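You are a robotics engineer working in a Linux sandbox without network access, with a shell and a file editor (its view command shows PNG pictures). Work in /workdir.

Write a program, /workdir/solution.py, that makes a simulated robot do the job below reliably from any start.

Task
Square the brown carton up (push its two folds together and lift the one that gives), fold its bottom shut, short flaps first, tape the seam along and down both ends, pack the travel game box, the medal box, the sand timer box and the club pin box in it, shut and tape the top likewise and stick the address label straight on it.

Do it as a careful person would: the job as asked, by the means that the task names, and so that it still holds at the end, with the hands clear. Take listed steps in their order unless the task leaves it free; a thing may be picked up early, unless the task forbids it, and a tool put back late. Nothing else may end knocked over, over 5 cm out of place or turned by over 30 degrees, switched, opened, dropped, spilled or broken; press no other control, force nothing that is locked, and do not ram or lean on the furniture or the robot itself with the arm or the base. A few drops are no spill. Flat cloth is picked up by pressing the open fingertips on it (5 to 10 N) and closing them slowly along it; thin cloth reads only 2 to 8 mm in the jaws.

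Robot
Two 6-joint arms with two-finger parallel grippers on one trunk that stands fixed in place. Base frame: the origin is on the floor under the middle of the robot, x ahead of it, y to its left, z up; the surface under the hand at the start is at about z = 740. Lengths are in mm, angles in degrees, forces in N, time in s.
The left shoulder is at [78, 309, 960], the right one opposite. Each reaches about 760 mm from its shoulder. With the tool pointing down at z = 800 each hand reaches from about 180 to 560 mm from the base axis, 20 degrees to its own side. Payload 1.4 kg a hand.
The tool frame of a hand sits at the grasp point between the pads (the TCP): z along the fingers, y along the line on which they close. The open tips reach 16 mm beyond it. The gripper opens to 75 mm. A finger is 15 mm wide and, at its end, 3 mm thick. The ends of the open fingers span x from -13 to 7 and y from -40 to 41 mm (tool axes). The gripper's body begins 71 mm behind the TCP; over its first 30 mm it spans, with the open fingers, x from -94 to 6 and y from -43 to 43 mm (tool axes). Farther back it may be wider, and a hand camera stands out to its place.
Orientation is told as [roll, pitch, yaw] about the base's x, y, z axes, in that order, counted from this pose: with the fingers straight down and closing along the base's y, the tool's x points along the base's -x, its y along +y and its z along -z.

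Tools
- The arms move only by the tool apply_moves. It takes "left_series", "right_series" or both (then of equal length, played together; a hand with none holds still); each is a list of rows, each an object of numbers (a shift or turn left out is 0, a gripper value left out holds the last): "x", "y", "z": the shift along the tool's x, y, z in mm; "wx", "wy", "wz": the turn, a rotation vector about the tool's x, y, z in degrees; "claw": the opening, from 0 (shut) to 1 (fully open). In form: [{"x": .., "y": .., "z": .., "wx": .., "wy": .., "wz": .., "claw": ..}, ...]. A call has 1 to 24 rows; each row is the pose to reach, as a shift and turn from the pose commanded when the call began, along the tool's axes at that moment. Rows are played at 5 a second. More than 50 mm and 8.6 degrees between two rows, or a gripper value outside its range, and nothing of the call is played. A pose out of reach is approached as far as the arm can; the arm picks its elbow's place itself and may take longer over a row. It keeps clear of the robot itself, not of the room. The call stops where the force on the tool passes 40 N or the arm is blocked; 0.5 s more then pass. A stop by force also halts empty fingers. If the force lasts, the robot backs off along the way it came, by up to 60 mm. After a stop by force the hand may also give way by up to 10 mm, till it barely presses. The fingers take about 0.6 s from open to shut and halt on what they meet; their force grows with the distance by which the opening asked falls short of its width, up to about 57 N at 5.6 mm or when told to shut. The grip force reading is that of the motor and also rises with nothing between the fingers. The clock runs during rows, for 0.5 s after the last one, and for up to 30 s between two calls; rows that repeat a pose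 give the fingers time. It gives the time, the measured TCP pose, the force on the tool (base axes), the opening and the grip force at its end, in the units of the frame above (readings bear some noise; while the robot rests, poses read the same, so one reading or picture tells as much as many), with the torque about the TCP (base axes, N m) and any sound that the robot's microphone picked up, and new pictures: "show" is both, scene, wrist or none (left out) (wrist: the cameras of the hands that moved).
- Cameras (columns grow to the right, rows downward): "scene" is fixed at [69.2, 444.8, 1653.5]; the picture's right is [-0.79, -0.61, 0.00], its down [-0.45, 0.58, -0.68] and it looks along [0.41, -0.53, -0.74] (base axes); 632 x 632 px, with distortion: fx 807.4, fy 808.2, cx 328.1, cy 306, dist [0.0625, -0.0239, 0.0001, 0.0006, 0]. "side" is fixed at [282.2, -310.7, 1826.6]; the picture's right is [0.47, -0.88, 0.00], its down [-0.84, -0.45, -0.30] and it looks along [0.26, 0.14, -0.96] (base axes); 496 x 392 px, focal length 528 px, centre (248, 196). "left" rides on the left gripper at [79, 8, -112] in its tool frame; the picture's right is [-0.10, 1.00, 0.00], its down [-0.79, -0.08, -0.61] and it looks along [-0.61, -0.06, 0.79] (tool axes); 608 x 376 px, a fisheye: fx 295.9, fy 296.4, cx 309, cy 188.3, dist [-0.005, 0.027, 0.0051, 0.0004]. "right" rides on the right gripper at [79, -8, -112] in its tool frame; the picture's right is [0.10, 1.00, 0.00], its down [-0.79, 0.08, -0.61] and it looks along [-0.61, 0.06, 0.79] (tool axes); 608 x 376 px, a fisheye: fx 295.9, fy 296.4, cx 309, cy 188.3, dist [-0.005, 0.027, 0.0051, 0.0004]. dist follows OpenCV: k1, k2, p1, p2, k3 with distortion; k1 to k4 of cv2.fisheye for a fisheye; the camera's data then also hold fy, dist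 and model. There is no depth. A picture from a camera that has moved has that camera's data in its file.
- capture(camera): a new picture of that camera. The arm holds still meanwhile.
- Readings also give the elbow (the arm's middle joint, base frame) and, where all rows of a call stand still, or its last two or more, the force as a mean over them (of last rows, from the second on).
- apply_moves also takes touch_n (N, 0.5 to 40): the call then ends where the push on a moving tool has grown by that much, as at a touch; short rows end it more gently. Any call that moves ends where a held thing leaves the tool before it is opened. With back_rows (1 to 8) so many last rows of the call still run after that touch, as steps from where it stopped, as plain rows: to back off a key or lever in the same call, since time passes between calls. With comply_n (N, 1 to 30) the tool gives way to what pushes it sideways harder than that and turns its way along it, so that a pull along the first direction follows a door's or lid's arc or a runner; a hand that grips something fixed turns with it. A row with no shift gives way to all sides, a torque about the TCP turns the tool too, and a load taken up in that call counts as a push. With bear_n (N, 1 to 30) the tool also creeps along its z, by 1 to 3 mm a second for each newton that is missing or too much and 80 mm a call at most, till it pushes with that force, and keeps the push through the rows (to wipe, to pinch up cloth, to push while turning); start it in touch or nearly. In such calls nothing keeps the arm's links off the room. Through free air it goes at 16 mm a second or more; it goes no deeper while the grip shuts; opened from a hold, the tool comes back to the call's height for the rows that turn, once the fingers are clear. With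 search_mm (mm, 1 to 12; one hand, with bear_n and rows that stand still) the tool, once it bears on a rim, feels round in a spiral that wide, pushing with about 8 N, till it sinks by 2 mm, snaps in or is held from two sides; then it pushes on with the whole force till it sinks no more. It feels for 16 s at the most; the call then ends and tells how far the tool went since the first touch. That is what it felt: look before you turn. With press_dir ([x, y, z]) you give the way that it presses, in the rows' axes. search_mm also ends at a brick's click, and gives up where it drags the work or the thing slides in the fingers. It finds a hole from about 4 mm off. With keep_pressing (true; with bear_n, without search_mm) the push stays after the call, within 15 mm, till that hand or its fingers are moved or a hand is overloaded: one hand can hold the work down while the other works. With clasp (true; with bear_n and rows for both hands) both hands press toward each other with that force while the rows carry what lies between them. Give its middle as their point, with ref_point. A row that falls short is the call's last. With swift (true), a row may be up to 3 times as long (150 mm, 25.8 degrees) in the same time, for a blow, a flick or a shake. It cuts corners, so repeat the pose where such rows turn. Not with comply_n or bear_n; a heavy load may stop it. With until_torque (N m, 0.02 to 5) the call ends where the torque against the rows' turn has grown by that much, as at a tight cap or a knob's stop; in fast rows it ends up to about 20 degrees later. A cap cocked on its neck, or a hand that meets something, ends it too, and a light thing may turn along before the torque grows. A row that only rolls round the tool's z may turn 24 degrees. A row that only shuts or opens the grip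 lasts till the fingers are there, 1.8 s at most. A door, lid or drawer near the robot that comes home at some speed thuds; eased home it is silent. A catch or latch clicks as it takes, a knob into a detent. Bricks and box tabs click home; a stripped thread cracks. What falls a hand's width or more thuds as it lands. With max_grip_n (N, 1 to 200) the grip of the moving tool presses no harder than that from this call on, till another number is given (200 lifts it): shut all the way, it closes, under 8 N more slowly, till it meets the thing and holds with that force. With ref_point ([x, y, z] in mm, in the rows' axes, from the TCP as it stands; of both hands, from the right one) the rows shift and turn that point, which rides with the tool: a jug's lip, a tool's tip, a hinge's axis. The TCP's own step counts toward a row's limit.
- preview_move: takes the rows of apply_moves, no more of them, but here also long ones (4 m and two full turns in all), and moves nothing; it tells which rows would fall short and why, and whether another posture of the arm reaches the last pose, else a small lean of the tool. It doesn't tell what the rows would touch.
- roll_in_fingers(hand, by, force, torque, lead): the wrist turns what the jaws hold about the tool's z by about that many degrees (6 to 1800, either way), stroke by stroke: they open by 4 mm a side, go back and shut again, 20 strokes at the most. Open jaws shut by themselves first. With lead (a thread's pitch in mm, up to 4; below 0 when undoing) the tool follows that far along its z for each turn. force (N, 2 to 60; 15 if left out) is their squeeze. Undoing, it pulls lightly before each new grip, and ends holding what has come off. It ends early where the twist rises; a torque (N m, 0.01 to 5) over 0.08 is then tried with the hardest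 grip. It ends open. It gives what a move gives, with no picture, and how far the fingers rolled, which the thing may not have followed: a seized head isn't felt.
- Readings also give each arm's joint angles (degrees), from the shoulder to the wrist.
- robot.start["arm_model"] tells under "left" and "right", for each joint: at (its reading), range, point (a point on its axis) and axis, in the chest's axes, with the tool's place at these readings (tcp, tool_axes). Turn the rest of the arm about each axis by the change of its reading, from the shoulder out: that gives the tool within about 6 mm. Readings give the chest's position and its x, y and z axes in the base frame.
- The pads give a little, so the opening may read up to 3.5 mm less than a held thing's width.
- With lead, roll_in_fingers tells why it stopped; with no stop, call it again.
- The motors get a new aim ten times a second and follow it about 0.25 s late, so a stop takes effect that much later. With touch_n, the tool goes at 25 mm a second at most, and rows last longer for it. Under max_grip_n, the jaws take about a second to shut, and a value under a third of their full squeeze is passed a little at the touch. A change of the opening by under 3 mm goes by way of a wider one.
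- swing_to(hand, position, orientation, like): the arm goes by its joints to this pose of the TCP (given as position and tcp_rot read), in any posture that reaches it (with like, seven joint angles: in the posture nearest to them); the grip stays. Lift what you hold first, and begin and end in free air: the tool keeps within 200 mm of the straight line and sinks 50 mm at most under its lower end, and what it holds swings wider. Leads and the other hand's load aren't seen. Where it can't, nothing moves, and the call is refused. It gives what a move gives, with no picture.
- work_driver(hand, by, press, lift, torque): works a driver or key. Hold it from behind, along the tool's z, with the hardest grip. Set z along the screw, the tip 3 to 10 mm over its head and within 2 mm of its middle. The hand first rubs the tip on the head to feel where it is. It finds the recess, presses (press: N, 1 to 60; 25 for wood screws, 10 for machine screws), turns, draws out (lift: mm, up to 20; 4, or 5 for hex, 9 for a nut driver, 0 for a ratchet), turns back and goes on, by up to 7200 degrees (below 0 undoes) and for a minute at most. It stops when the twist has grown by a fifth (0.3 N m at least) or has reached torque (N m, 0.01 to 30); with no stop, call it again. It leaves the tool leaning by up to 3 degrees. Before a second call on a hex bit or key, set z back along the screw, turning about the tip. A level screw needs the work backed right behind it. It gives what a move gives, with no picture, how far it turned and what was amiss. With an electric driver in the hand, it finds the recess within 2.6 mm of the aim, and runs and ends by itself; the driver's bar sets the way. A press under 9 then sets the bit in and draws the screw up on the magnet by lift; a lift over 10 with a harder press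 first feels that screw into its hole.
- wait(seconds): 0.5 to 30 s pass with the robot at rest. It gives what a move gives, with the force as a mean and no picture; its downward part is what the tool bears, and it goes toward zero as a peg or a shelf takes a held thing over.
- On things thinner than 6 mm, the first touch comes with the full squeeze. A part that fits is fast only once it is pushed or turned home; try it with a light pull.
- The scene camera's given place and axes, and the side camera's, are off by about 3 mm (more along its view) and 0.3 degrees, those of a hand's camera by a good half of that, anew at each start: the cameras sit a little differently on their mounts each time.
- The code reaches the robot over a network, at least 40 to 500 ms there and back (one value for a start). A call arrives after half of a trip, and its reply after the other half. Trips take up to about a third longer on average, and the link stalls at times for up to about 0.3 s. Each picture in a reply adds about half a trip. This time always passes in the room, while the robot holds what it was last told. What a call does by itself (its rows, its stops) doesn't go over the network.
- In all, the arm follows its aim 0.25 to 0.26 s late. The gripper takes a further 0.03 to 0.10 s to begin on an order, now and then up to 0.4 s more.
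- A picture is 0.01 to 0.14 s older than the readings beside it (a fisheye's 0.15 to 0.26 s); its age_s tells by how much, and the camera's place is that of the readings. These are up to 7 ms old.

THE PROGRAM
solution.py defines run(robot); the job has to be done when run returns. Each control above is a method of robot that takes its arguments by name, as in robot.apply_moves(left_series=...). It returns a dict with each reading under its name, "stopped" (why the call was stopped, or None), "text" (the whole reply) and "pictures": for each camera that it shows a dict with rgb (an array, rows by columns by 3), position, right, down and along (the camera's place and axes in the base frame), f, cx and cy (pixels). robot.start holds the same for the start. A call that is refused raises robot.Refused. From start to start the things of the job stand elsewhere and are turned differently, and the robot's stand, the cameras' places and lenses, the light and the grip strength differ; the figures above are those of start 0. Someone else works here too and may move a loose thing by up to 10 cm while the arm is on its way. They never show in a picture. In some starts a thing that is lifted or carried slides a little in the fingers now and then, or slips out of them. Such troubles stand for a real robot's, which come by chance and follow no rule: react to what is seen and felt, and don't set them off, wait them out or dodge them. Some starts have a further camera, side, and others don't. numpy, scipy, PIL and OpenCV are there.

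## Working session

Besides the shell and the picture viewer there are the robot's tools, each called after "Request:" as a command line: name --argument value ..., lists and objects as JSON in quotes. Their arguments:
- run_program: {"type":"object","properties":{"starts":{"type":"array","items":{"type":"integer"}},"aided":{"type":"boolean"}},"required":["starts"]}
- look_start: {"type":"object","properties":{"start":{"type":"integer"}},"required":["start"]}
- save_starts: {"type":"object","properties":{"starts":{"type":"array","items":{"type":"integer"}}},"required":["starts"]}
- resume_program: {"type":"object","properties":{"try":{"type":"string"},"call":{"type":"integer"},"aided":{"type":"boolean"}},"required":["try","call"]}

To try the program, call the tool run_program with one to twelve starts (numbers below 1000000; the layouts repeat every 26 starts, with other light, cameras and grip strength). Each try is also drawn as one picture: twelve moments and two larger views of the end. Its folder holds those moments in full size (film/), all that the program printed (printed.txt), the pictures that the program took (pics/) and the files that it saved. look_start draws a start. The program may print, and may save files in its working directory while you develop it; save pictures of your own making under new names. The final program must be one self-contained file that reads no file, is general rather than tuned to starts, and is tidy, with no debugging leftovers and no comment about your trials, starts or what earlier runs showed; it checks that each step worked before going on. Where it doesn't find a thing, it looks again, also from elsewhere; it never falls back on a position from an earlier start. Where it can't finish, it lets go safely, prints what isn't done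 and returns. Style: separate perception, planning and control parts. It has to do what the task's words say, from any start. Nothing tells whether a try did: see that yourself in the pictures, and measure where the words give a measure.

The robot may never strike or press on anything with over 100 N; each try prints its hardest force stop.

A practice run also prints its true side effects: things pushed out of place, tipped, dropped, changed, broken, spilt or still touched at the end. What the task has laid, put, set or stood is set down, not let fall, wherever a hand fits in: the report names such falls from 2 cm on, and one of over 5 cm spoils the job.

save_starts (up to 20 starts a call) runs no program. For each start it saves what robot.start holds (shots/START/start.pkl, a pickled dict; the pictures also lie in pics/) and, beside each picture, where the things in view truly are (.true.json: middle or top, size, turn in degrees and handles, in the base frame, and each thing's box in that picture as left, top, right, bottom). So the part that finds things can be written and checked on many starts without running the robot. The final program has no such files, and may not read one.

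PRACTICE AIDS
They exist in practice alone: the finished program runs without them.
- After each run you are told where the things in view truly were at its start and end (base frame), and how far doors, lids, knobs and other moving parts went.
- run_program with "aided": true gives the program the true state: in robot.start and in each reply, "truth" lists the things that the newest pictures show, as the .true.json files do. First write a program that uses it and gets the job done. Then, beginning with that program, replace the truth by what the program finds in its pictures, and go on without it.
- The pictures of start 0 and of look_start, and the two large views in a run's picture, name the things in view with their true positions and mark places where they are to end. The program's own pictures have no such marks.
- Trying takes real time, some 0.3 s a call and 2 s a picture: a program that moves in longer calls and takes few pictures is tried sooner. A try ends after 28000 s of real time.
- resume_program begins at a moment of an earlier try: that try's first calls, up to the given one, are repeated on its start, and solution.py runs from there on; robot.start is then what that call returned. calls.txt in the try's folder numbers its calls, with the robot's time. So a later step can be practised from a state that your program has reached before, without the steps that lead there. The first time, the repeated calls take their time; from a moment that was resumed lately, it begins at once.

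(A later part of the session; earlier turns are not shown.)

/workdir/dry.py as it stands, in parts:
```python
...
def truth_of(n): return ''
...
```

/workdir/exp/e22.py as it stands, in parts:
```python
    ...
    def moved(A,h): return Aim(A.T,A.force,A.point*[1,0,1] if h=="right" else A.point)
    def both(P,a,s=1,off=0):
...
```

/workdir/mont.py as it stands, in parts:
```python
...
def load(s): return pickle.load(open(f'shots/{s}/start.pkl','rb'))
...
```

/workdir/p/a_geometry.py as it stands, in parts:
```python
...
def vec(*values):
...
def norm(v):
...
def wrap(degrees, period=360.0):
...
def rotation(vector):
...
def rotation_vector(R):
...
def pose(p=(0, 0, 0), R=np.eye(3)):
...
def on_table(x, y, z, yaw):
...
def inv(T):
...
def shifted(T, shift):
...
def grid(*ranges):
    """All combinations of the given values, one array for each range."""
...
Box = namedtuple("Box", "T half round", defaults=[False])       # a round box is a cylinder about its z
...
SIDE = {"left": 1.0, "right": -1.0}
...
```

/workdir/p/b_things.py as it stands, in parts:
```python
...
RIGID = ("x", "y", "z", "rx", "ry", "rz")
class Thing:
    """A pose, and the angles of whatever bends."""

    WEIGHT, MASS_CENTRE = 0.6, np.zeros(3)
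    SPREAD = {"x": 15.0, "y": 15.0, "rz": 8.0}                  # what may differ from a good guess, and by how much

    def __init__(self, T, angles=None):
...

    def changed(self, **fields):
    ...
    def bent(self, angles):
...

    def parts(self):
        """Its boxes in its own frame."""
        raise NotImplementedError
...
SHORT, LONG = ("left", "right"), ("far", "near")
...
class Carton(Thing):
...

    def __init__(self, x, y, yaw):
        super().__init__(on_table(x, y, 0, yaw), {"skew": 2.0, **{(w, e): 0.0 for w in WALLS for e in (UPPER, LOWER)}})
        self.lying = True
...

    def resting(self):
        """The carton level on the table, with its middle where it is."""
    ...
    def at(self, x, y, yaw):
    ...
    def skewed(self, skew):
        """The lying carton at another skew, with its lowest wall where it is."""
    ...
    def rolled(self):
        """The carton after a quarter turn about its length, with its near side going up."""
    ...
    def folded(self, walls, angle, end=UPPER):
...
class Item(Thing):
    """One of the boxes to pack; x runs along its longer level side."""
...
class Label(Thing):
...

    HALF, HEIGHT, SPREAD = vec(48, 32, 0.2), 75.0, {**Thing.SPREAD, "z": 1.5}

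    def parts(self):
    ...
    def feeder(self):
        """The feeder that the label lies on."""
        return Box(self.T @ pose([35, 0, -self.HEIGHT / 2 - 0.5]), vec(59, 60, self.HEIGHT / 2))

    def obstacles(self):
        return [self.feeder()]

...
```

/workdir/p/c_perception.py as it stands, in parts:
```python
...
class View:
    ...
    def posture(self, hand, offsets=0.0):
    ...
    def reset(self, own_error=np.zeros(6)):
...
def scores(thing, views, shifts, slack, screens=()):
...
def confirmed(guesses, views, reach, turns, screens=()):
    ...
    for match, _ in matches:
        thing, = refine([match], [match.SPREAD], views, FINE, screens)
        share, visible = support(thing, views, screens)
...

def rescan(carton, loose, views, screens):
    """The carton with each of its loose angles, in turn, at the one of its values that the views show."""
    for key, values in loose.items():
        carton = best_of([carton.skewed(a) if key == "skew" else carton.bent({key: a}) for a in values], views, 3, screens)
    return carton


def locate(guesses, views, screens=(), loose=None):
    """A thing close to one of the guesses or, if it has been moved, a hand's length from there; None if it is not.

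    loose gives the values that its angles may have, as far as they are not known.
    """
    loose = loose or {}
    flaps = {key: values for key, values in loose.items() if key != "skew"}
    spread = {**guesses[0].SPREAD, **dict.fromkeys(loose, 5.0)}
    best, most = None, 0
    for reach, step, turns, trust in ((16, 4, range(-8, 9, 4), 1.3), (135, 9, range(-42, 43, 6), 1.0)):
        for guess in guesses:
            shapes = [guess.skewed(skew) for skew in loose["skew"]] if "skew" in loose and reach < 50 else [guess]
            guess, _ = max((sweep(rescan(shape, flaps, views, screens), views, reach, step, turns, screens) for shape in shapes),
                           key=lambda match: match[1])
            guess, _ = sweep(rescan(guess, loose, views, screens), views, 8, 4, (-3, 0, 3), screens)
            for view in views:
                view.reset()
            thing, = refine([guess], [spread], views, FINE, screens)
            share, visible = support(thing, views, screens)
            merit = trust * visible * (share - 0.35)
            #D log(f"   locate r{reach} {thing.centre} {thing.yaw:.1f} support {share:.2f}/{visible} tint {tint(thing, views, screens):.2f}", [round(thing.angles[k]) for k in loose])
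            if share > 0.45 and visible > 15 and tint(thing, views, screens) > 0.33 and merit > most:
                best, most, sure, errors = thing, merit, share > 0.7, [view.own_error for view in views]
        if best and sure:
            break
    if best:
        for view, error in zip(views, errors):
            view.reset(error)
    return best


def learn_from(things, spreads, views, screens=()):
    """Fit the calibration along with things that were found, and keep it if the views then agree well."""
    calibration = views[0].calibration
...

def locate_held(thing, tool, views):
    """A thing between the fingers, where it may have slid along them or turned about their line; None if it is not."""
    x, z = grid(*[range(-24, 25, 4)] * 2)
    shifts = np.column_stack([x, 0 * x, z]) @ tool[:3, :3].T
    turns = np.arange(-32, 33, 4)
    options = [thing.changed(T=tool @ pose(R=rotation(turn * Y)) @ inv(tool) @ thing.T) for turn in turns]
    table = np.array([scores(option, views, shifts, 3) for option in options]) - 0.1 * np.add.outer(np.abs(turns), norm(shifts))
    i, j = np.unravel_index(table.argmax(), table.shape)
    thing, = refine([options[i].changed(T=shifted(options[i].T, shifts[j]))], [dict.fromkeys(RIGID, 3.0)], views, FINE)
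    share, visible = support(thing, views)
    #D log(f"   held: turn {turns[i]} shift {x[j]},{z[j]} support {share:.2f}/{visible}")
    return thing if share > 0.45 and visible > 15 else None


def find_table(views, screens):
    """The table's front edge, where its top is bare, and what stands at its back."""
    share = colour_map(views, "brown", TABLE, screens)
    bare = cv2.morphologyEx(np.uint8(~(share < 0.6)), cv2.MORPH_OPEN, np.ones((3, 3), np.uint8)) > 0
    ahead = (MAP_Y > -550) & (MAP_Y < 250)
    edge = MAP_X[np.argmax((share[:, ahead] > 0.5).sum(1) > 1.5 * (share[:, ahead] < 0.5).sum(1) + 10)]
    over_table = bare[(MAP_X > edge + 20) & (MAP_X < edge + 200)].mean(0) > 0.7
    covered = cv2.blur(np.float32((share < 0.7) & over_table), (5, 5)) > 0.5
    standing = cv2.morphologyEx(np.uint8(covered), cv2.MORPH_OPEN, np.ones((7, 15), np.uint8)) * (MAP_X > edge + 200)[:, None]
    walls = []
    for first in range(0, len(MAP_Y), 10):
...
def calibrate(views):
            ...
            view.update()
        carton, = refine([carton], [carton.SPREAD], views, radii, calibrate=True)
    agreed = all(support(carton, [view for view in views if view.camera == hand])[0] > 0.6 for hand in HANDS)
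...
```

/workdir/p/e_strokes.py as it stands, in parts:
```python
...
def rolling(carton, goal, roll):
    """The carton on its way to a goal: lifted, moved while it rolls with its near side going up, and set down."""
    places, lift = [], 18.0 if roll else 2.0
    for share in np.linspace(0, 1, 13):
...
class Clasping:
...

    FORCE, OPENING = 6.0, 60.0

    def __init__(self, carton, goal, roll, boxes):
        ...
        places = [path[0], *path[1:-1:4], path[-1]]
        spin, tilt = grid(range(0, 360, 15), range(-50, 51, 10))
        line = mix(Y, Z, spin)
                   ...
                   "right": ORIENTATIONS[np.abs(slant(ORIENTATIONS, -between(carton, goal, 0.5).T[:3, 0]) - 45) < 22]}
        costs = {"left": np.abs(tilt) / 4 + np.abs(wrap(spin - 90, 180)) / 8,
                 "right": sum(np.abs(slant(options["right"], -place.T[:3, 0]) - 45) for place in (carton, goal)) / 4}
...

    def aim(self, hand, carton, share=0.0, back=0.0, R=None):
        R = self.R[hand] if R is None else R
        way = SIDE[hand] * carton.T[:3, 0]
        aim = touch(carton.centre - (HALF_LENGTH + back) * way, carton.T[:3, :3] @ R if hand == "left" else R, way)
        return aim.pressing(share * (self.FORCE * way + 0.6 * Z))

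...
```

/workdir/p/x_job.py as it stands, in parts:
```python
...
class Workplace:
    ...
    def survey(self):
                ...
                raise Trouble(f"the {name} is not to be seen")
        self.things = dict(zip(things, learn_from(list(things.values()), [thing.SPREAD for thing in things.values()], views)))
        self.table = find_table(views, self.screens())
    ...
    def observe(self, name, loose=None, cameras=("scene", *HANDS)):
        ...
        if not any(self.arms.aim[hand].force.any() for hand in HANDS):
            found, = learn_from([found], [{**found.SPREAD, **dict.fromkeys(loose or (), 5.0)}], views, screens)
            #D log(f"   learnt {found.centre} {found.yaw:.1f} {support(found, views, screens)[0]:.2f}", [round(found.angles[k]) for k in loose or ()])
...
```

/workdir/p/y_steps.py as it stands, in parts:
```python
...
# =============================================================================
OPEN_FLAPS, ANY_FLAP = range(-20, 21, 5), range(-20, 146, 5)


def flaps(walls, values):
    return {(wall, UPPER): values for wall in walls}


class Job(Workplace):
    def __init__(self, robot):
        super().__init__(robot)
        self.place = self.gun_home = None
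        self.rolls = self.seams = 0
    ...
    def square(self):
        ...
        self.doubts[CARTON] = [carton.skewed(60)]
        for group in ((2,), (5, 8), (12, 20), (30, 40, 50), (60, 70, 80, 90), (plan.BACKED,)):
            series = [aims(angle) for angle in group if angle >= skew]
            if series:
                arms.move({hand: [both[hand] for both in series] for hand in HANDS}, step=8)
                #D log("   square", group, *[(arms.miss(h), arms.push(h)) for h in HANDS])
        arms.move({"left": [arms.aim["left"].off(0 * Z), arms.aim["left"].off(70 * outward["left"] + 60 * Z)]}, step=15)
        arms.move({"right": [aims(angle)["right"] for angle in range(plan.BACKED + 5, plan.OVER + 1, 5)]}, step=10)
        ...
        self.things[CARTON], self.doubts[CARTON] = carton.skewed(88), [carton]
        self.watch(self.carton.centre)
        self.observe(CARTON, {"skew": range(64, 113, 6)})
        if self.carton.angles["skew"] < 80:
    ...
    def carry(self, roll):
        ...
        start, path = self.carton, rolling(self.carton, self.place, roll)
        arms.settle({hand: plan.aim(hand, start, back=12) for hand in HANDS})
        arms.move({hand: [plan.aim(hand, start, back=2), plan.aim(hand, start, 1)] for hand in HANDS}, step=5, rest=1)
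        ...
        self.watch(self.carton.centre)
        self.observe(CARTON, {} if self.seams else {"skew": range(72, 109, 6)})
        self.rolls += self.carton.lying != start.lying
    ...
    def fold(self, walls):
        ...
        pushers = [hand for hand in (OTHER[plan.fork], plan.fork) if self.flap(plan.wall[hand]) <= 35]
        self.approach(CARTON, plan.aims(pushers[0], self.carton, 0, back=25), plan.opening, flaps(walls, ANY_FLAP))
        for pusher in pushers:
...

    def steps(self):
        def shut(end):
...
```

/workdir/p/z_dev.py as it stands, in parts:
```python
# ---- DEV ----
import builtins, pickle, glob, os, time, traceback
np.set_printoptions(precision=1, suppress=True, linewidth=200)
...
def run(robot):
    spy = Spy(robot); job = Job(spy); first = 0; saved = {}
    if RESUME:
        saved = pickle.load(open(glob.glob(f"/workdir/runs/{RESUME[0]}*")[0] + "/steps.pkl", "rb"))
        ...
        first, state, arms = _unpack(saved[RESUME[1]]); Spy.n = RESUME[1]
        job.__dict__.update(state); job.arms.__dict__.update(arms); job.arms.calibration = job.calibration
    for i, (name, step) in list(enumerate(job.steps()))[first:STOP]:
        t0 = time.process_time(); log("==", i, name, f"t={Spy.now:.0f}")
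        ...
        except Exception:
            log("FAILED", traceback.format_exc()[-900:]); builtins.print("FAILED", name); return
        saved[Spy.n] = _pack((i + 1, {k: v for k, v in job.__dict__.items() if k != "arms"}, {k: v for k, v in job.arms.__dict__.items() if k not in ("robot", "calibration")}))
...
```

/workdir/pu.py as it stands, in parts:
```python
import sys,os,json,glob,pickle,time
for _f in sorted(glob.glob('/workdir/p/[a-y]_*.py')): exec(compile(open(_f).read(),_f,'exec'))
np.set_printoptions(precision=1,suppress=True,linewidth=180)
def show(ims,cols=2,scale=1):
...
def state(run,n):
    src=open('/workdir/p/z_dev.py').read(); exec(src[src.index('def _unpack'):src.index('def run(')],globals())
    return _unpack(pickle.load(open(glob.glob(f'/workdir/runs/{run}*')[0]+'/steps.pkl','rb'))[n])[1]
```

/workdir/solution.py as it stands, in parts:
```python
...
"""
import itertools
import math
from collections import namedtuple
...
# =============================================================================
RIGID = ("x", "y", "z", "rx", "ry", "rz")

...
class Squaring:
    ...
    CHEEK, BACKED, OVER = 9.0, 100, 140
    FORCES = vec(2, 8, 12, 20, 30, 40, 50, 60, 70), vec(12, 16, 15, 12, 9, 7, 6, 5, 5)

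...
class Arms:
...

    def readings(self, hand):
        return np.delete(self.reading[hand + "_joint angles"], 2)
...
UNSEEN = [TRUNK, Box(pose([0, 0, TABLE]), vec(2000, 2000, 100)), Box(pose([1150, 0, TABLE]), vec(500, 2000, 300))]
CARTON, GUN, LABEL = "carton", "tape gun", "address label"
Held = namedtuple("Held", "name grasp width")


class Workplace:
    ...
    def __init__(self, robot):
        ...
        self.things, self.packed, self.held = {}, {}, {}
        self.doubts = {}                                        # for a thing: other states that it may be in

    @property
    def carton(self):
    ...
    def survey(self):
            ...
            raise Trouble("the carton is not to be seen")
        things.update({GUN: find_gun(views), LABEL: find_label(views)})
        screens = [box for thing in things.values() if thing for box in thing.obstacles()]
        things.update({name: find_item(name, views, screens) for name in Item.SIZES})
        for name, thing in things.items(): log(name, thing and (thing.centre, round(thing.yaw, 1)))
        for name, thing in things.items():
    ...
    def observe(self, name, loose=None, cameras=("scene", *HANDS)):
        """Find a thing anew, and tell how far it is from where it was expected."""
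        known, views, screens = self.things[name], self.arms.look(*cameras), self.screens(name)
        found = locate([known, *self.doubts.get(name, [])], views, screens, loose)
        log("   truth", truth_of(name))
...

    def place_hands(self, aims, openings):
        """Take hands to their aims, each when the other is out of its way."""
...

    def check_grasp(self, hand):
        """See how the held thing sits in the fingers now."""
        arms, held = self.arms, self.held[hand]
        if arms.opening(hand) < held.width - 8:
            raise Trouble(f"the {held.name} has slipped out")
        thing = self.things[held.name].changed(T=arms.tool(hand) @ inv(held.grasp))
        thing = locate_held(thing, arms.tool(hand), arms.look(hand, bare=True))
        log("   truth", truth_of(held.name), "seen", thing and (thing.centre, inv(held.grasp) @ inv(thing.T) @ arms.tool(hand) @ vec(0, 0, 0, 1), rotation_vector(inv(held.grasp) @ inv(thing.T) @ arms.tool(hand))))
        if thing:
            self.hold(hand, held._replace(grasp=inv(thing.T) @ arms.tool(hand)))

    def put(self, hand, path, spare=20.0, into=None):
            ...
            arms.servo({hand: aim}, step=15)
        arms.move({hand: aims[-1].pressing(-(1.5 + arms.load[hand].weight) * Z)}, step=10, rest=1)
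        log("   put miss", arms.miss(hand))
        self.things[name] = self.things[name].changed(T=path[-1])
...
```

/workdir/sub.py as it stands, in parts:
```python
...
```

View /workdir/view/a.jpg

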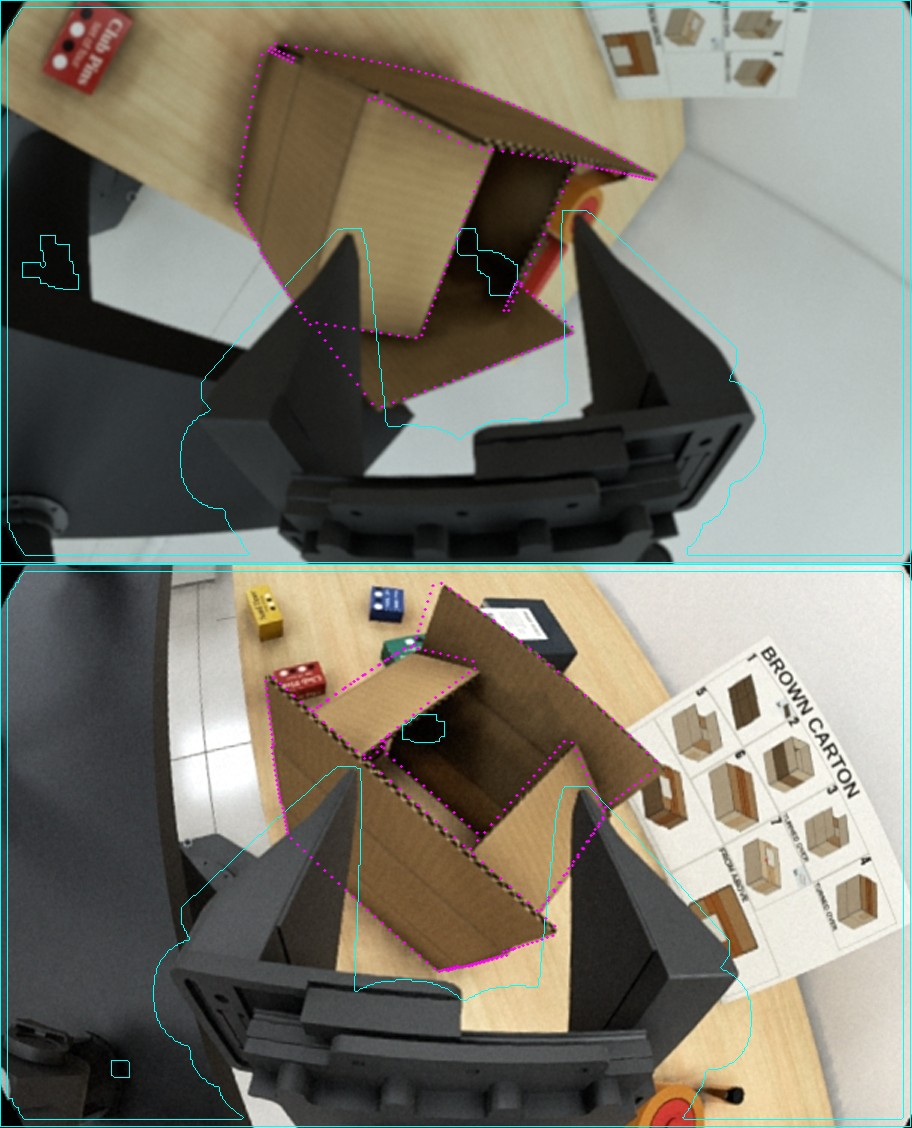

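```bash
cd /workdir; cat > ed.py <<'E'
from sub import sub
import re
s=open('p/c_perception.py').read()
a=s.index('def rescan('); b=s.index('def learn_from(')
s=s[:a]+'''def rescan(carton, loose, views, screens):
    """The carton with each of its loose angles, in turn, at another of its values if the views clearly show that."""
    for key, values in loose.items():
        options = [carton] + [carton.skewed(a) if key == "skew" else carton.bent({key: a}) for a in values]
        merits = vec(*[scores(option, views, np.zeros((1, 3)), 3, screens)[0] for option in options])
        carton = options[merits.argmax()] if merits.max() > merits[0] + 5 else carton
    return carton


def candidates(guesses, views, screens, loose):
    """Groups of rough matches, each with the trust that it deserves: as expected, at another skew, and moved."""
    def near(guess):
        return sweep(guess, views, 16, 4, range(-8, 9, 4), screens)

    yield 1.3, [near(guess)[0] for guess in guesses]
    if "skew" in loose:
        matches = sorted((near(guesses[0].skewed(skew)) for skew in loose["skew"]), key=lambda match: -match[1])
        yield 1.15, [match for match, _ in matches[:2]]
    yield 1.0, [near(sweep(guess, views, 135, 9, range(-42, 43, 6), screens)[0])[0] for guess in guesses]


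def locate(guesses, views, screens=(), loose=None):
    """A thing close to one of the guesses or, if it has been moved, a hand's length from there; None if it is not.

    loose gives the values that its angles may have, as far as they are not known.
    """
    loose, best, most = loose or {}, None, 0
    for trust, matches in candidates(guesses, views, screens, loose):
        for match in matches:
            for view in views:
                view.reset()
            thing, = refine([match], [match.spread(loose)], views, FINE, screens)
            other = rescan(thing, loose, views, screens)
            if other is not thing:
                thing, = refine([other], [other.spread(loose)], views, FINE, screens)
            share, visible = support(thing, views, screens)
            merit = trust * visible * (share - 0.35)
            #D log(f"   locate {trust} {thing.centre} {thing.yaw:.1f} support {share:.2f}/{visible} tint {tint(thing, views, screens):.2f}", {k if k == "skew" else k[0]: round(thing.angles[k]) for k in thing.spread(loose) if k not in RIGID})
            if share > thing.LEAST_SUPPORT and visible > 15 and tint(thing, views, screens) > 0.33 and merit > most:
                best, most, errors = thing, merit, [view.own_error for view in views]
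                sure = share > thing.LEAST_SUPPORT + 0.17
        if best and sure:
            break
    if best:
        for view, error in zip(views, errors):
            view.reset(error)
    return best


'''+s[b:]
a=s.index('def locate_held('); b=s.index('def find_table(')
s=s[:a]+'''def locate_held(thing, tool, views):
    """A thing between the fingers: where it is meant to be, unless it has clearly slid along them or turned."""
    def fitted(guess, spread):
        for view in views:
            view.reset()
        match, = refine([guess], [dict.fromkeys(RIGID, spread)], views, FINE)
        return match, support(match, views)[0]

    kept, share = fitted(thing, 1.5)
    #D log(f"   held as meant: {share:.2f}")
    if share > 0.8:
        return kept
    x, z = grid(*[range(-24, 25, 4)] * 2)
    shifts = np.column_stack([x, 0 * x, z]) @ tool[:3, :3].T
    turns = np.arange(-32, 33, 4)
    options = [thing.changed(T=tool @ pose(R=rotation(turn * Y)) @ inv(tool) @ thing.T) for turn in turns]
    table = np.array([scores(option, views, shifts, 3) for option in options]) - 0.15 * np.add.outer(np.abs(turns), norm(shifts))
    i, j = np.unravel_index(table.argmax(), table.shape)
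    slid, better = fitted(options[i].changed(T=shifted(options[i].T, shifts[j])), 3.0)
    #D log(f"   held: turn {turns[i]} shift {x[j]},{z[j]} support {better:.2f}")
    return slid if better > max(0.68, share + 0.15) else kept if share > 0.6 else thing


'''+s[b:]
open('p/c_perception.py','w').write(s)
sub('b','''    SPREAD = {"x": 15.0, "y": 15.0, "rz": 8.0}                  # what may differ from a good guess, and by how much
''','''    LEAST_SUPPORT = 0.5                                         # the share of its outline that a match must show
''')
sub('b','''    def parts(self):
        """Its boxes in its own frame."""''','''    def spread(self, loose=()):
        """What may differ from a good guess, and by how much."""
        return {"x": 15.0, "y": 15.0, "rz": 8.0, **dict.fromkeys(loose, 5.0)}

    def parts(self):
        """Its boxes in its own frame."""''')
sub('b','''    def __init__(self, x, y, yaw):
''','''    LEAST_SUPPORT = 0.56

    def __init__(self, x, y, yaw):
''')
sub('b','''    def resting(self):''','''    def spread(self, loose=()):
        springy = [key for key, angle in self.angles.items() if 10 < angle != 90]
        return super().spread([*springy, *loose])

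    def resting(self):''')
sub('b','''    HALF, HEIGHT, SPREAD = vec(48, 32, 0.2), 75.0, {**Thing.SPREAD, "z": 1.5}
''','''    HALF, HEIGHT = vec(48, 32, 0.2), 75.0

    def spread(self, loose=()):
        return {**super().spread(), "z": 1.5}
''')
sub('b','''        return Box(self.T @ pose([35, 0, -self.HEIGHT / 2 - 0.5]), vec(59, 60, self.HEIGHT / 2))

    def obstacles(self):
        return [self.feeder()]''','''        return Box(self.T @ pose([33, 0, -self.HEIGHT / 2 - 0.5]), vec(61, 60, self.HEIGHT / 2))

    def obstacles(self):
        return [self.feeder(), Box(self.T @ pose(-3 * Z), self.HALF + 3)]''')
s=open('p/c_perception.py').read()
s=s.replace('[match.SPREAD]','[match.spread()]').replace('[carton.SPREAD]','[carton.spread()]')
open('p/c_perception.py','w').write(s)
s=open('p/x_job.py').read()
s=s.replace('thing.SPREAD for','thing.spread() for').replace('[{**found.SPREAD, **dict.fromkeys(loose or (), 5.0)}]','[found.spread(loose or ())]')
open('p/x_job.py','w').write(s)
E
python3 ed.py; grep -n SPREAD p/*.py | grep -v JOINT_SPREAD | head; cat > t1.py <<'E'
from pu import *
exec_dev()
def log(*a): print(*a)
run='047_start27'
S=state(run,82); th=S['things']; V=views_at(run,127)
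screens=[b for k,t in th.items() if k!='carton' for b in t.obstacles()]
for a in (58,20,90):
    t0=time.process_time(); locate([th['carton'].folded(SHORT,a)],V,screens,flaps(SHORT,ANY_FLAP)); print(time.process_time()-t0)
run='047_start46'
S=state(run,25); th=S['things']; V=views_at(run,90); c=th['carton']
t0=time.process_time(); locate([c.skewed(88),c],V,[],{'skew':range(10,131,8)}); print(time.process_time()-t0)
for run,n,name,hand in (('047_start32',36,'travel game box','left'),('047_start32',58,'medal box','left'),('047_start46',54,'medal box','left')):
    m=meta(run,n); print(m['truth'][name])
E
OMP_NUM_THREADS=1 timeout 200 python3 t1.py
```

```text
p/c_perception.py:29:    FIXED_SPREAD = vec(3, 3, 5, 0.3, 0.3, 0.3)
p/c_perception.py:32:        self.firmness = np.diag(np.concatenate([self.HAND_SPREAD] * 2 + [self.FIXED_SPREAD] * 2) ** -2)
1.119003252
1.021632438
1.0167285560000003
4.130530643
{'name': 'travel game box', 'centre': [439.0, 245.0, 799.0], 'size': [115.0, 52.0, 34.0], 'yaw': -61.0, 'tilt': 0, 'foot_top_z': [782.0, 816.0]}
{'name': 'medal box', 'centre': [342.0, 319.0, 794.0], 'size': [56.0, 50.0, 26.0], 'yaw': -90.0, 'tilt': 1, 'foot_top_z': [780.0, 807.0]}
{'name': 'medal box', 'centre': [513.0, 127.0, 803.0], 'size': [56.0, 50.0, 26.0], 'yaw': -90.0, 'tilt': 0, 'foot_top_z': [790.0, 817.0]}
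```

```bash
cd /workdir; python3 - <<'E'
s=open('pu.py').read()
s=s.replace("for _f in sorted(glob.glob('/workdir/p/[a-y]_*.py')): exec(compile(open(_f).read(),_f,'exec'))\nnp.set","def log(*a): print(*a)\nfor _f in sorted(glob.glob('/workdir/p/[a-y]_*.py')): exec(compile(open(_f).read().replace('#D ','' if os.environ.get('D') and _f[11] in os.environ['D'] else '#'),_f,'exec'))\nnp.set",1)
open('pu.py','w').write(s)
E
cat > t1.py <<'E'
from pu import *
run='047_start27'
S=state(run,82); th=S['things']; V=views_at(run,127)
screens=[b for k,t in th.items() if k!='carton' for b in t.obstacles()]
for a in (58,20,90):
    t0=time.process_time(); locate([th['carton'].folded(SHORT,a)],V,screens,flaps(SHORT,ANY_FLAP)); print(time.process_time()-t0)
run='047_start46'
S=state(run,25); th=S['things']; V=views_at(run,90); c=th['carton']
t0=time.process_time(); locate([c.skewed(88),c],V,[],{'skew':range(10,131,8)}); print(time.process_time()-t0)
ims=[]
for run,n,name,hand in (('047_start32',36,'travel game box','left'),('047_start32',58,'medal box','left'),('047_start46',54,'medal box','left')):
    t=meta(run,n)['truth'][name]; v=views_at(run,n)[0]
    it=Item(name,on_table(*t['centre'],t['yaw'])); tool=v.posture(hand).tool
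    o=locate_held(it,tool,[v]); print(o.centre-it.centre, rotation_vector(inv(it.T)@o.T))
    v.reset(); ims+=[overlay(v,[it],1),overlay(v,[o],1)]
show(ims,2)
E
D=c OMP_NUM_THREADS=1 timeout 200 python3 t1.py
```

```text
   locate 1.3 [ 400.7 -168.6  865.5] -59.4 support 0.82/520 tint 0.96 {'skew': 89, 'right': 60, 'left': 60}
1.0576421630000001
   locate 1.3 [ 401.8 -169.3  865.5] -59.7 support 0.95/505 tint 0.94 {'skew': 87, 'right': 125, 'left': 60}
0.9644407959999999
   locate 1.3 [ 401.7 -170.5  865.5] -59.5 support 0.85/512 tint 0.96 {'skew': 87, 'right': 59, 'left': 27}
0.954276793
   locate 1.3 [ 484.6 -187.1  818.5] -98.0 support 0.44/377 tint 0.96 {'skew': 88}
   locate 1.3 [ 463.  -259.8  746.1] -98.8 support 0.40/301 tint 1.00 {'skew': 3}
   locate 1.15 [ 475.9 -189.1  817.8] -100.6 support 0.38/383 tint 0.94 {'skew': 82}
   locate 1.15 [ 488.  -146.3  807.1] -99.8 support 0.52/298 tint 0.92 {'skew': 121}
   locate 1.0 [ 484.  -190.   818.5] -98.1 support 0.47/376 tint 0.96 {'skew': 85}
   locate 1.0 [ 564.6 -345.2  746.1] -98.5 support 0.42/263 tint 0.99 {'skew': 1}
4.003985351
   held as meant: 0.42
   held: turn -4 shift 4.0,12.0 support 0.80
[-1.6  0.4 -8.4] [ 0.6 -1.   0.5]
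   held as meant: 0.27
   held: turn 0 shift 4.0,4.0 support 0.67
[0. 0. 0.] [0. 0. 0.]
   held as meant: 0.98
[-0.7  0.2 -0.8] [0.  0.2 0.2]
```

View /workdir/view/a.jpg

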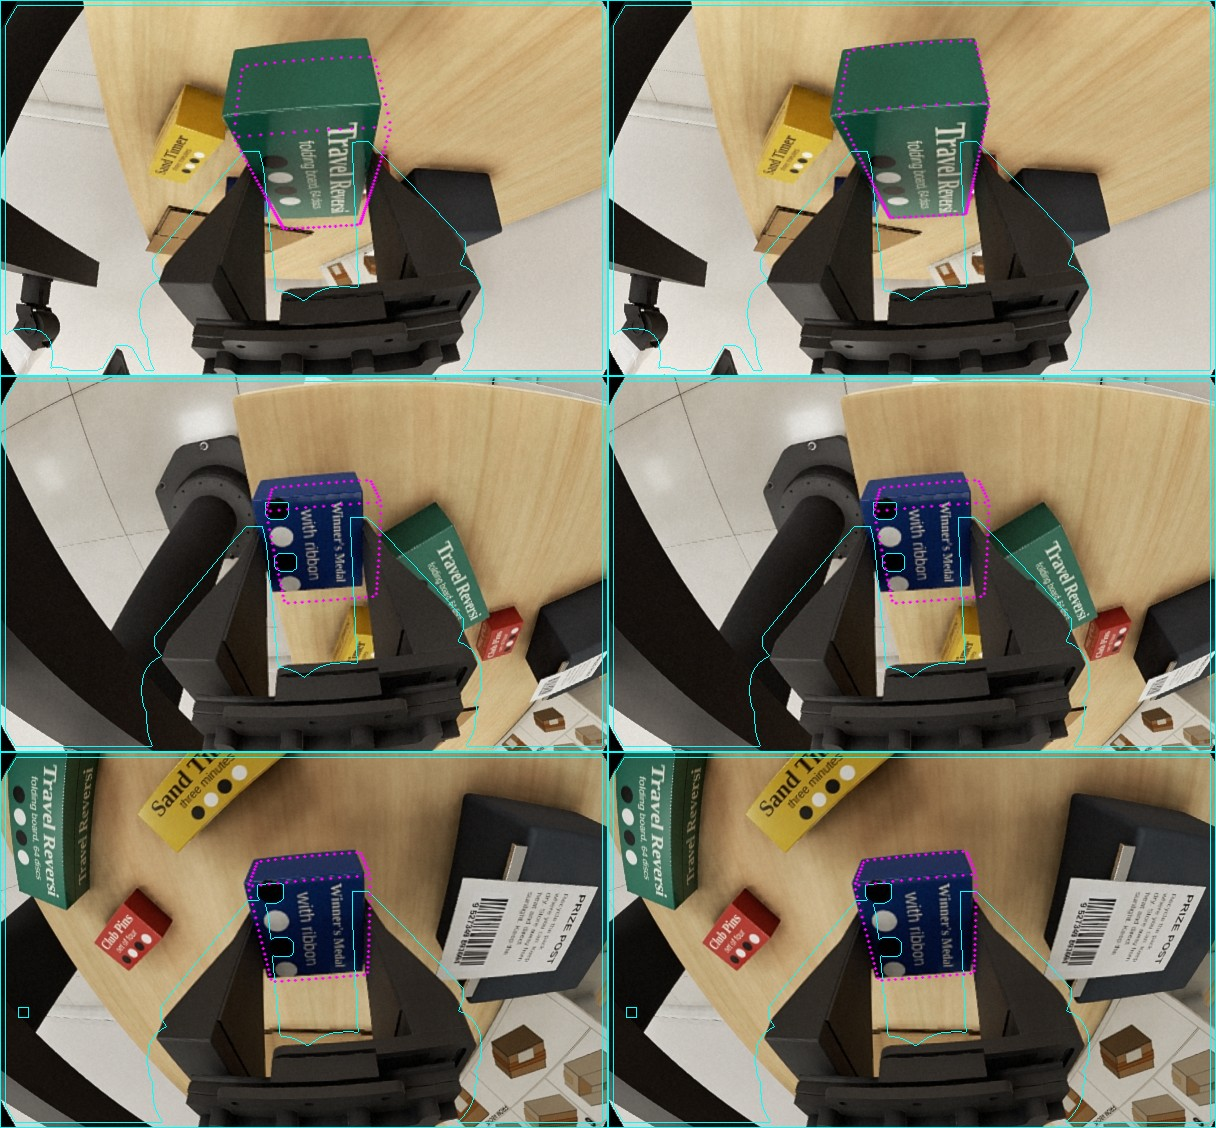

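```bash
cd /workdir; cat > ed.py <<'E'
from sub import sub
sub('c','''        matches = sorted((near(guesses[0].skewed(skew)) for skew in loose["skew"]), key=lambda match: -match[1])
        yield 1.15, [match for match, _ in matches[:2]]
    yield 1.0, [near(sweep(guess, views, 135, 9, range(-42, 43, 6), screens)[0])[0] for guess in guesses]''',
'''        matches = [sweep(guesses[0].skewed(skew), views, 56, 8, (-6, 0, 6), screens) for skew in loose["skew"]]
        yield 1.15, [near(match) for match, _ in sorted(matches, key=lambda match: -match[1])[:3]]
    yield 1.0, [near(sweep(guess, views, 135, 9, range(-42, 43, 6), screens)[0]) for guess in guesses]''')
sub('c','''range(-8, 9, 4), screens)

    yield 1.3, [near(guess)[0] for guess in guesses]''','''range(-8, 9, 4), screens)[0]

    yield 1.3, [near(guess) for guess in guesses]''')
sub('c','''            thing, = refine([match], [match.spread(loose)], views, FINE, screens)
            other''','''            thing, = refine([match], [match.spread(loose)], views, (10, 8) * bool(thing_bends := match.angles) + FINE, screens)
            other'''.replace('bool(thing_bends := match.angles)','bool(match.angles)'))
E
python3 ed.py; sed -i '/^ims=\[\]/,$d' t1.py; sed -i 's/flaps(SHORT,ANY_FLAP)/flaps(SHORT,range(-20,101,5))/' t1.py; D=c OMP_NUM_THREADS=1 timeout 200 python3 t1.py
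```

```text
   locate 1.3 [ 401.8 -169.1  865.5] -59.7 support 0.95/504 tint 0.97 {'skew': 87, 'right': 57, 'left': 60}
0.9824580869999999
   locate 1.3 [ 401.9 -169.1  865.5] -59.7 support 0.94/505 tint 0.97 {'skew': 87, 'right': 58, 'left': 60}
0.8620036389999999
   locate 1.3 [ 401.6 -169.5  865.5] -59.6 support 0.95/505 tint 0.97 {'skew': 87, 'right': 58, 'left': 60}
0.860684655
   locate 1.3 [ 484.8 -187.2  818.5] -98.3 support 0.45/376 tint 0.96 {'skew': 88}
   locate 1.3 [ 462.7 -260.8  746.1] -98.9 support 0.39/301 tint 1.00 {'skew': 3}
   locate 1.15 [ 486.8 -155.3  807.1] -100.0 support 0.40/394 tint 0.97 {'skew': 55}
   locate 1.15 [ 484.2 -177.4  801. ] -98.8 support 0.49/376 tint 0.96 {'skew': 50}
   locate 1.15 [ 484.9 -178.3  801. ] -99.9 support 0.49/365 tint 0.96 {'skew': 50}
   locate 1.0 [ 484.6 -193.   818.5] -99.1 support 0.45/370 tint 0.95 {'skew': 86}
   locate 1.0 [ 568.7 -344.6  746.1] -99.1 support 0.43/224 tint 0.99 {'skew': 0}
4.595654518
```

```bash
cd /workdir; sed -i 's/views, 56, 8, (-6, 0, 6), screens)/views, 132, 11, (-6, 0, 6), screens)/' p/c_perception.py;  D=c OMP_NUM_THREADS=1 timeout 200 python3 t1.py | tail -8
```

```text
   locate 1.3 [ 401.6 -169.5  865.5] -59.6 support 0.95/505 tint 0.97 {'skew': 87, 'right': 58, 'left': 60}
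0.8553707340000001
   locate 1.3 [ 484.8 -187.2  818.5] -98.3 support 0.45/376 tint 0.96 {'skew': 88}
   locate 1.3 [ 462.7 -260.8  746.1] -98.9 support 0.39/301 tint 1.00 {'skew': 3}
   locate 1.15 [ 491.9 -130.1  785.4] -100.0 support 0.92/403 tint 1.00 {'skew': 33}
   locate 1.15 [ 491.9 -130.1  785.4] -100.0 support 0.92/403 tint 1.00 {'skew': 33}
   locate 1.15 [ 489.8 -130.5  776.4] -100.0 support 0.85/397 tint 1.00 {'skew': 33}
3.405469049
```

```bash
cd /workdir; cat > ed.py <<'E'
from sub import sub
# squaring servo
sub('e','vec(2, 8, 12, 20, 30, 40, 50, 60, 70), vec(12, 16, 15, 12, 9, 7, 6, 5, 5)','vec(2, 8, 20, 30, 40, 50, 60, 72, 86), vec(12, 16, 15, 13, 11, 9, 7.5, 6, 5)')
sub('y','''        for group in ((2,), (5, 8), (12, 20), (30, 40, 50), (60, 70, 80, 90), (plan.BACKED,)):
            series = [aims(angle) for angle in group if angle >= skew]
            if series:
                arms.move({hand: [both[hand] for both in series] for hand in HANDS}, step=8)
                #D log("   square", group, *[(arms.miss(h), arms.push(h)) for h in HANDS])
''','''        for angle in [angle for angle in (*plan.FORCES[0], plan.BACKED) if angle >= skew - 2]:
            for share in (1.0, 1.15, 1.3, 1.45):
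                arms.move(aims(angle, share), step=8)
                #D log("   square", angle, share, *[(arms.miss(h), arms.push(h)) for h in HANDS])
                if arms.miss("right") @ outward["left"] < 10:
                    break
            else:
                raise Trouble("the carton does not open")
''')
sub('y','''self.observe(CARTON, {"skew": range(64, 113, 6)})''','''self.observe(CARTON, {"skew": ANY_SKEW})''')
sub('y','''OPEN_FLAPS, ANY_FLAP = range(-20, 21, 5), range(-20, 146, 5)
''','')
sub('y','''def flaps(walls, values):
    return {(wall, UPPER): values for wall in walls}


''','')
sub('x','''Held = namedtuple("Held", "name grasp width")
''','''ANY_SKEW, ANY_FLAP = range(10, 131, 8), range(-20, 101, 5)
Held = namedtuple("Held", "name grasp width")


def flaps(walls, values=ANY_FLAP):
    return {(wall, UPPER): values for wall in walls}
''')
s=open('p/y_steps.py').read().replace(', ANY_FLAP)',')').replace("=====\n\n\nclass Job","=====\nclass Job"); open('p/y_steps.py','w').write(s)
sub('m','''    def readings(self, hand):''','''    def let_up(self):
        """Stop pressing: aim both hands at where they are."""
        for hand in HANDS:
            self.aim[hand], self.bias[hand] = Aim(self.tool(hand)), np.zeros(3)
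        self.play({hand: [self.aim[hand]] * 2 for hand in HANDS})

    def readings(self, hand):''')
sub('x','''        self.doubts = {}                                        # for a thing: other states that it may be in
''','''        self.doubts = {}                                        # for a thing: other states that it may be in
        self.focus = CARTON                                     # the thing that was last looked for
''')
sub('x','''        known, views, screens = self.things[name], self.arms.look(*cameras), self.screens(name)
''','''        self.focus = name
        known, views, screens = self.things[name], self.arms.look(*cameras), self.screens(name)
''')
sub('x','''    def place_hands(''','''    def search(self, name, loose=None):
        """Look for a thing from several sides, both where it was and all over the table."""
        for aside, span in ((30, 360), (-5, 420), (60, 420)):
            for hand in HANDS:
                with contextlib.suppress(Trouble):
                    self.watch(self.things[name].centre, [hand], aside, span)
            with contextlib.suppress(Trouble):
                return self.observe(name, loose, ("scene", "side", *HANDS))
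            found = name != CARTON and find(name, self.arms.look("scene", "side", *HANDS), self.screens(name), fallen=True)
            if found:
                self.things[name] = found
                return self.observe(name)
        raise Trouble(f"the {name} is not to be seen")

    def back_off(self):
        """Stop pressing, and draw each hand back the way that leaves it the most room."""
        arms = self.arms
        arms.let_up()
        for hand in HANDS:
            T = arms.tool(hand)
            ways = unit(np.array([mix(-T[:3, 2], Z, share) for share in vec(0, 30, 60, 90)]))
            goals = shifted(T, 35 * ways)
            q = joint_angles(hand, goals)
            goals, q = goals[joint_margin(q) > 1], q[joint_margin(q) > 1]
            if len(q):
                room = room_of(hand, q, arms.shape(hand), self.boxes(), arms.balls(OTHER[hand]))
                with contextlib.suppress(Stopped):
                    arms.move({hand: Aim(goals[room.argmax()])}, step=12)

    def place_hands(''')
sub('x','''        things.update({GUN: find_gun(views), LABEL: find_label(views)})
        screens = [box for thing in things.values() if thing for box in thing.obstacles()]
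        things.update({name: find_item(name, views, screens) for name in Item.SIZES})
''','''        things.update({name: find(name, views) for name in (GUN, LABEL)})
        screens = [box for thing in things.values() if thing for box in thing.obstacles()]
        things.update({name: find(name, views, screens) for name in Item.SIZES})
''')
sub('x','''CARTON, GUN, LABEL = "carton", "tape gun", "address label"
''','')
sub('b','''RIGID = (''','''CARTON, GUN, LABEL = "carton", "tape gun", "address label"
RIGID = (''')
sub('c','''def rescan(''','''def find(name, views, screens=(), fallen=False):
    """The gun, the label or an item, anywhere on the table; None if it is not to be seen."""
    if name in Item.SIZES:
        return find_item(name, views, screens, fallen)
    return (find_gun if name == GUN else find_label)(views, screens)


def rescan(''')
sub('a','import itertools\n','import contextlib\nimport itertools\n')
sub('x','''    def check_grasp(self, hand):
        """See how the held thing sits in the fingers now."""
        arms, held = self.arms, self.held[hand]
        if arms.opening(hand) < held.width - 8:
            raise Trouble(f"the {held.name} has slipped out")
''','''    def check_held(self, hand):
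        if self.arms.opening(hand) < self.held[hand].width - 8:
            self.focus, self.arms.load[hand] = self.held.pop(hand).name, Load()
            raise Trouble(f"the {self.focus} has slipped out")

    def check_grasp(self, hand):
        """See how the held thing sits in the fingers now."""
        self.check_held(hand)
        arms, held = self.arms, self.held[hand]
''')
sub('x','''        if thing:
            self.hold(hand, held._replace(grasp=inv(thing.T) @ arms.tool(hand)))''','''        self.hold(hand, held._replace(grasp=inv(thing.T) @ arms.tool(hand)))''')
sub('x','''        arms.move({hand: aims[-1].pressing(-(1.5 + arms.load[hand].weight) * Z)}, step=10, rest=1)
''','''        arms.move({hand: aims[-1].pressing(-(2.5 + arms.load[hand].weight) * Z)}, step=10, rest=1)
        self.check_held(hand)
''')
sub('y','''    def steps(self):''','''    def recover(self):
        """After a trouble: back off, put down what is held, and look at things anew."""
        self.back_off()
        lost = self.focus
        for hand in list(self.held):
            try:
                self.put_back(hand)
            except Trouble:
                if hand in self.held:
                    raise
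                lost = self.focus
        if self.things:
            unsure = {} if self.seams else {"skew": ANY_SKEW}
            self.search(CARTON, {**unsure, **({} if self.carton.lying else flaps(WALLS))})
            if lost != CARTON and lost in self.things:
                self.search(lost)

    def attempt(self, step):
        """Do a step, starting afresh from what is seen each time that it fails."""
        for _ in range(3):
            try:
                return step()
            except Trouble:
                #D log("TROUBLE", " > ".join(f"{f.name}:{f.lineno}" for f in traceback.extract_tb(sys.exc_info()[2])[1:]), sys.exc_info()[1]); assert RETRY
                self.recover()
        return step()

    def steps(self):''')
s=open('p/z_dev.py').read()
s=s.replace('import builtins,','import sys, builtins,')
a=s.index('    if RESUME:'); b=s.index('        job.__dict__.update(state)')
s=s[:a]+'''    if robot.start["time"] > 1:
        key = (round(robot.start["time"], 1), *np.round(robot.start["left_joint angles"]))
        best = None
        for f in sorted(glob.glob("/workdir/runs/*/steps.pkl"))[::-1]:
            try: saved = pickle.load(open(f, "rb"))
            except Exception: continue
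            for n, v in saved.items():
                r = v[2].get("reading", {}) if len(v) == 3 else {}
                if "time" in r:
                    d = abs(r["time"] - robot.start["time"]) * 0.02 + sum(np.abs(np.subtract(r[h + "_joint angles"], robot.start[h + "_joint angles"])).max() for h in HANDS)
                    if best is None or d < best[0]: best = d, f, n, saved
            if best and best[0] < 0.01: break
        d, f, n, saved = best; log("resumed", f, n, round(d, 2))
        saved = {k: v for k, v in saved.items() if k <= n}
        first, state, arms = _unpack(saved[n]); Spy.n = n; Spy.now = robot.start["time"]
'''+s[b:]
s=s.replace("[first:STOP]:","[first:first + STEPS if STEPS else STOP]:").replace('traceback.format_exc()[-900:]','" > ".join(f"{f.name}:{f.lineno}" for f in traceback.extract_tb(sys.exc_info()[2])[1:]), repr(sys.exc_info()[1])')
open('p/z_dev.py','w').write(s)
E
python3 ed.py; cat > b.sh <<'E'
#!/bin/bash
# b.sh ; env STOP (last step), STEPS (count), V, R (retry), P (patch file)
cd /workdir
{ cat p/[a-y]_*.py | sed 's/^\( *\)#D /\1/'; echo "STOP, STEPS, VERBOSE, RETRY = ${STOP:-None}, ${STEPS:-None}, ${V:-1}, ${R:-1}"; cat p/z_dev.py; [ -n "$P" ] && cat $P; } > solution.py
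python3 -c "import ast;ast.parse(open('/workdir/solution.py').read())" && echo built
E
grep -n "def carry" -A24 p/y_steps.py | head -5
```

```text
84:    def carry(self, roll):
85-        """Clasp the carton and set it down at the work place, after a quarter turn if asked."""
86-        arms, plan = self.arms, Clasping(self.carton, self.place, roll, self.boxes(CARTON))
87-        self.approach(CARTON, {hand: plan.aim(hand, self.carton, back=30) for hand in HANDS}, {"left": plan.OPENING, "right": 0})
88-        start, path = self.carton, rolling(self.carton, self.place, roll)
```

```bash
cd /workdir; cat > ed.py <<'E'
from sub import sub
sub('e','FORCE, OPENING = 6.0, 60.0','FORCE, OPENING = 7.0, 72.0')
sub('e','''spin, tilt = grid(range(0, 360, 15), range(-50, 51, 10))''','''spin, tilt = grid([*range(45, 136, 15), *range(225, 316, 15)], range(-50, 51, 10))''')
sub('e','np.abs(tilt) / 4 + np.abs(wrap(spin - 90, 180)) / 8','np.abs(tilt) / 6 + np.abs(wrap(spin - 90, 180)) / 3')
sub('e','''places, lift = [], 18.0 if roll else 2.0''','''places, lift = [], 24.0 if roll else 3.0''')
sub('e','''        return aim.pressing(share * (self.FORCE * way + 0.6 * Z))''','''        return aim.pressing(share * self.FORCE * way + 0.5 * Z * lifted)''')
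sub('e','''    def aim(self, hand, carton, share=0.0, back=0.0, R=None):
        R = self.R[hand] if R is None else R
        way = SIDE''','''    def aim(self, hand, carton, share=0.0, back=0.0, lifted=False, R=None):
        R = self.R[hand] if R is None else R
        way = SIDE''')
s=open('p/y_steps.py').read()
a=s.index('        arms.settle({hand: plan.aim(hand, start, back=12)'); b=s.index('        self.watch(self.carton.centre)\n        self.observe(CARTON, {} if')
s=s[:a]+'''        arms.settle({hand: plan.aim(hand, start, back=8) for hand in HANDS})
        arms.servo({hand: [plan.aim(hand, start), plan.aim(hand, start, 0.3)] for hand in HANDS}, step=4, firm=False)
        arms.move({hand: plan.aim(hand, start, 1) for hand in HANDS}, step=5)
        #D log("   clasp", plan.R["left"].T.ravel(), *[(arms.miss(h), arms.push(h)) for h in HANDS]); arms.look("scene"); log("      ", start.centre, truth_of(CARTON))
        end = (start.rolled() if roll else start).at(*self.place.centre[:2], self.place.yaw)
        self.things[CARTON], self.doubts[CARTON] = end, [start, start.at(*end.centre[:2], end.yaw)]
        for k in range(1, len(path) - 1, 2):
            arms.servo({hand: [plan.aim(hand, place, 1, lifted=True) for place in path[max(k - 1, 1):k + 1]] for hand in HANDS},
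                       15, 0.5, firm=False)
            #D log("   roll", k, *[(arms.miss(h), arms.push(h)) for h in HANDS]); arms.look("scene"); log("      ", path[k].centre, truth_of(CARTON), [Spy.truth.get(n, {}).get("tilt") for n in ("brown carton", "brown carton back wall")])
        low = path[-1].changed(T=shifted(path[-1].T, 6 * Z))
        arms.move({hand: [plan.aim(hand, low, 1), plan.aim(hand, low, back=4), plan.aim(hand, low, back=30)] for hand in HANDS}, step=10)
'''+s[b:]
s=s.replace('''self.observe(CARTON, {} if self.seams else {"skew": range(72, 109, 6)})''','''self.observe(CARTON, {} if self.seams else {"skew": range(58, 125, 8)})''')
open('p/y_steps.py','w').write(s)
E
python3 ed.py; STEPS=1 R=0 ./b.sh
```

```text
built
```

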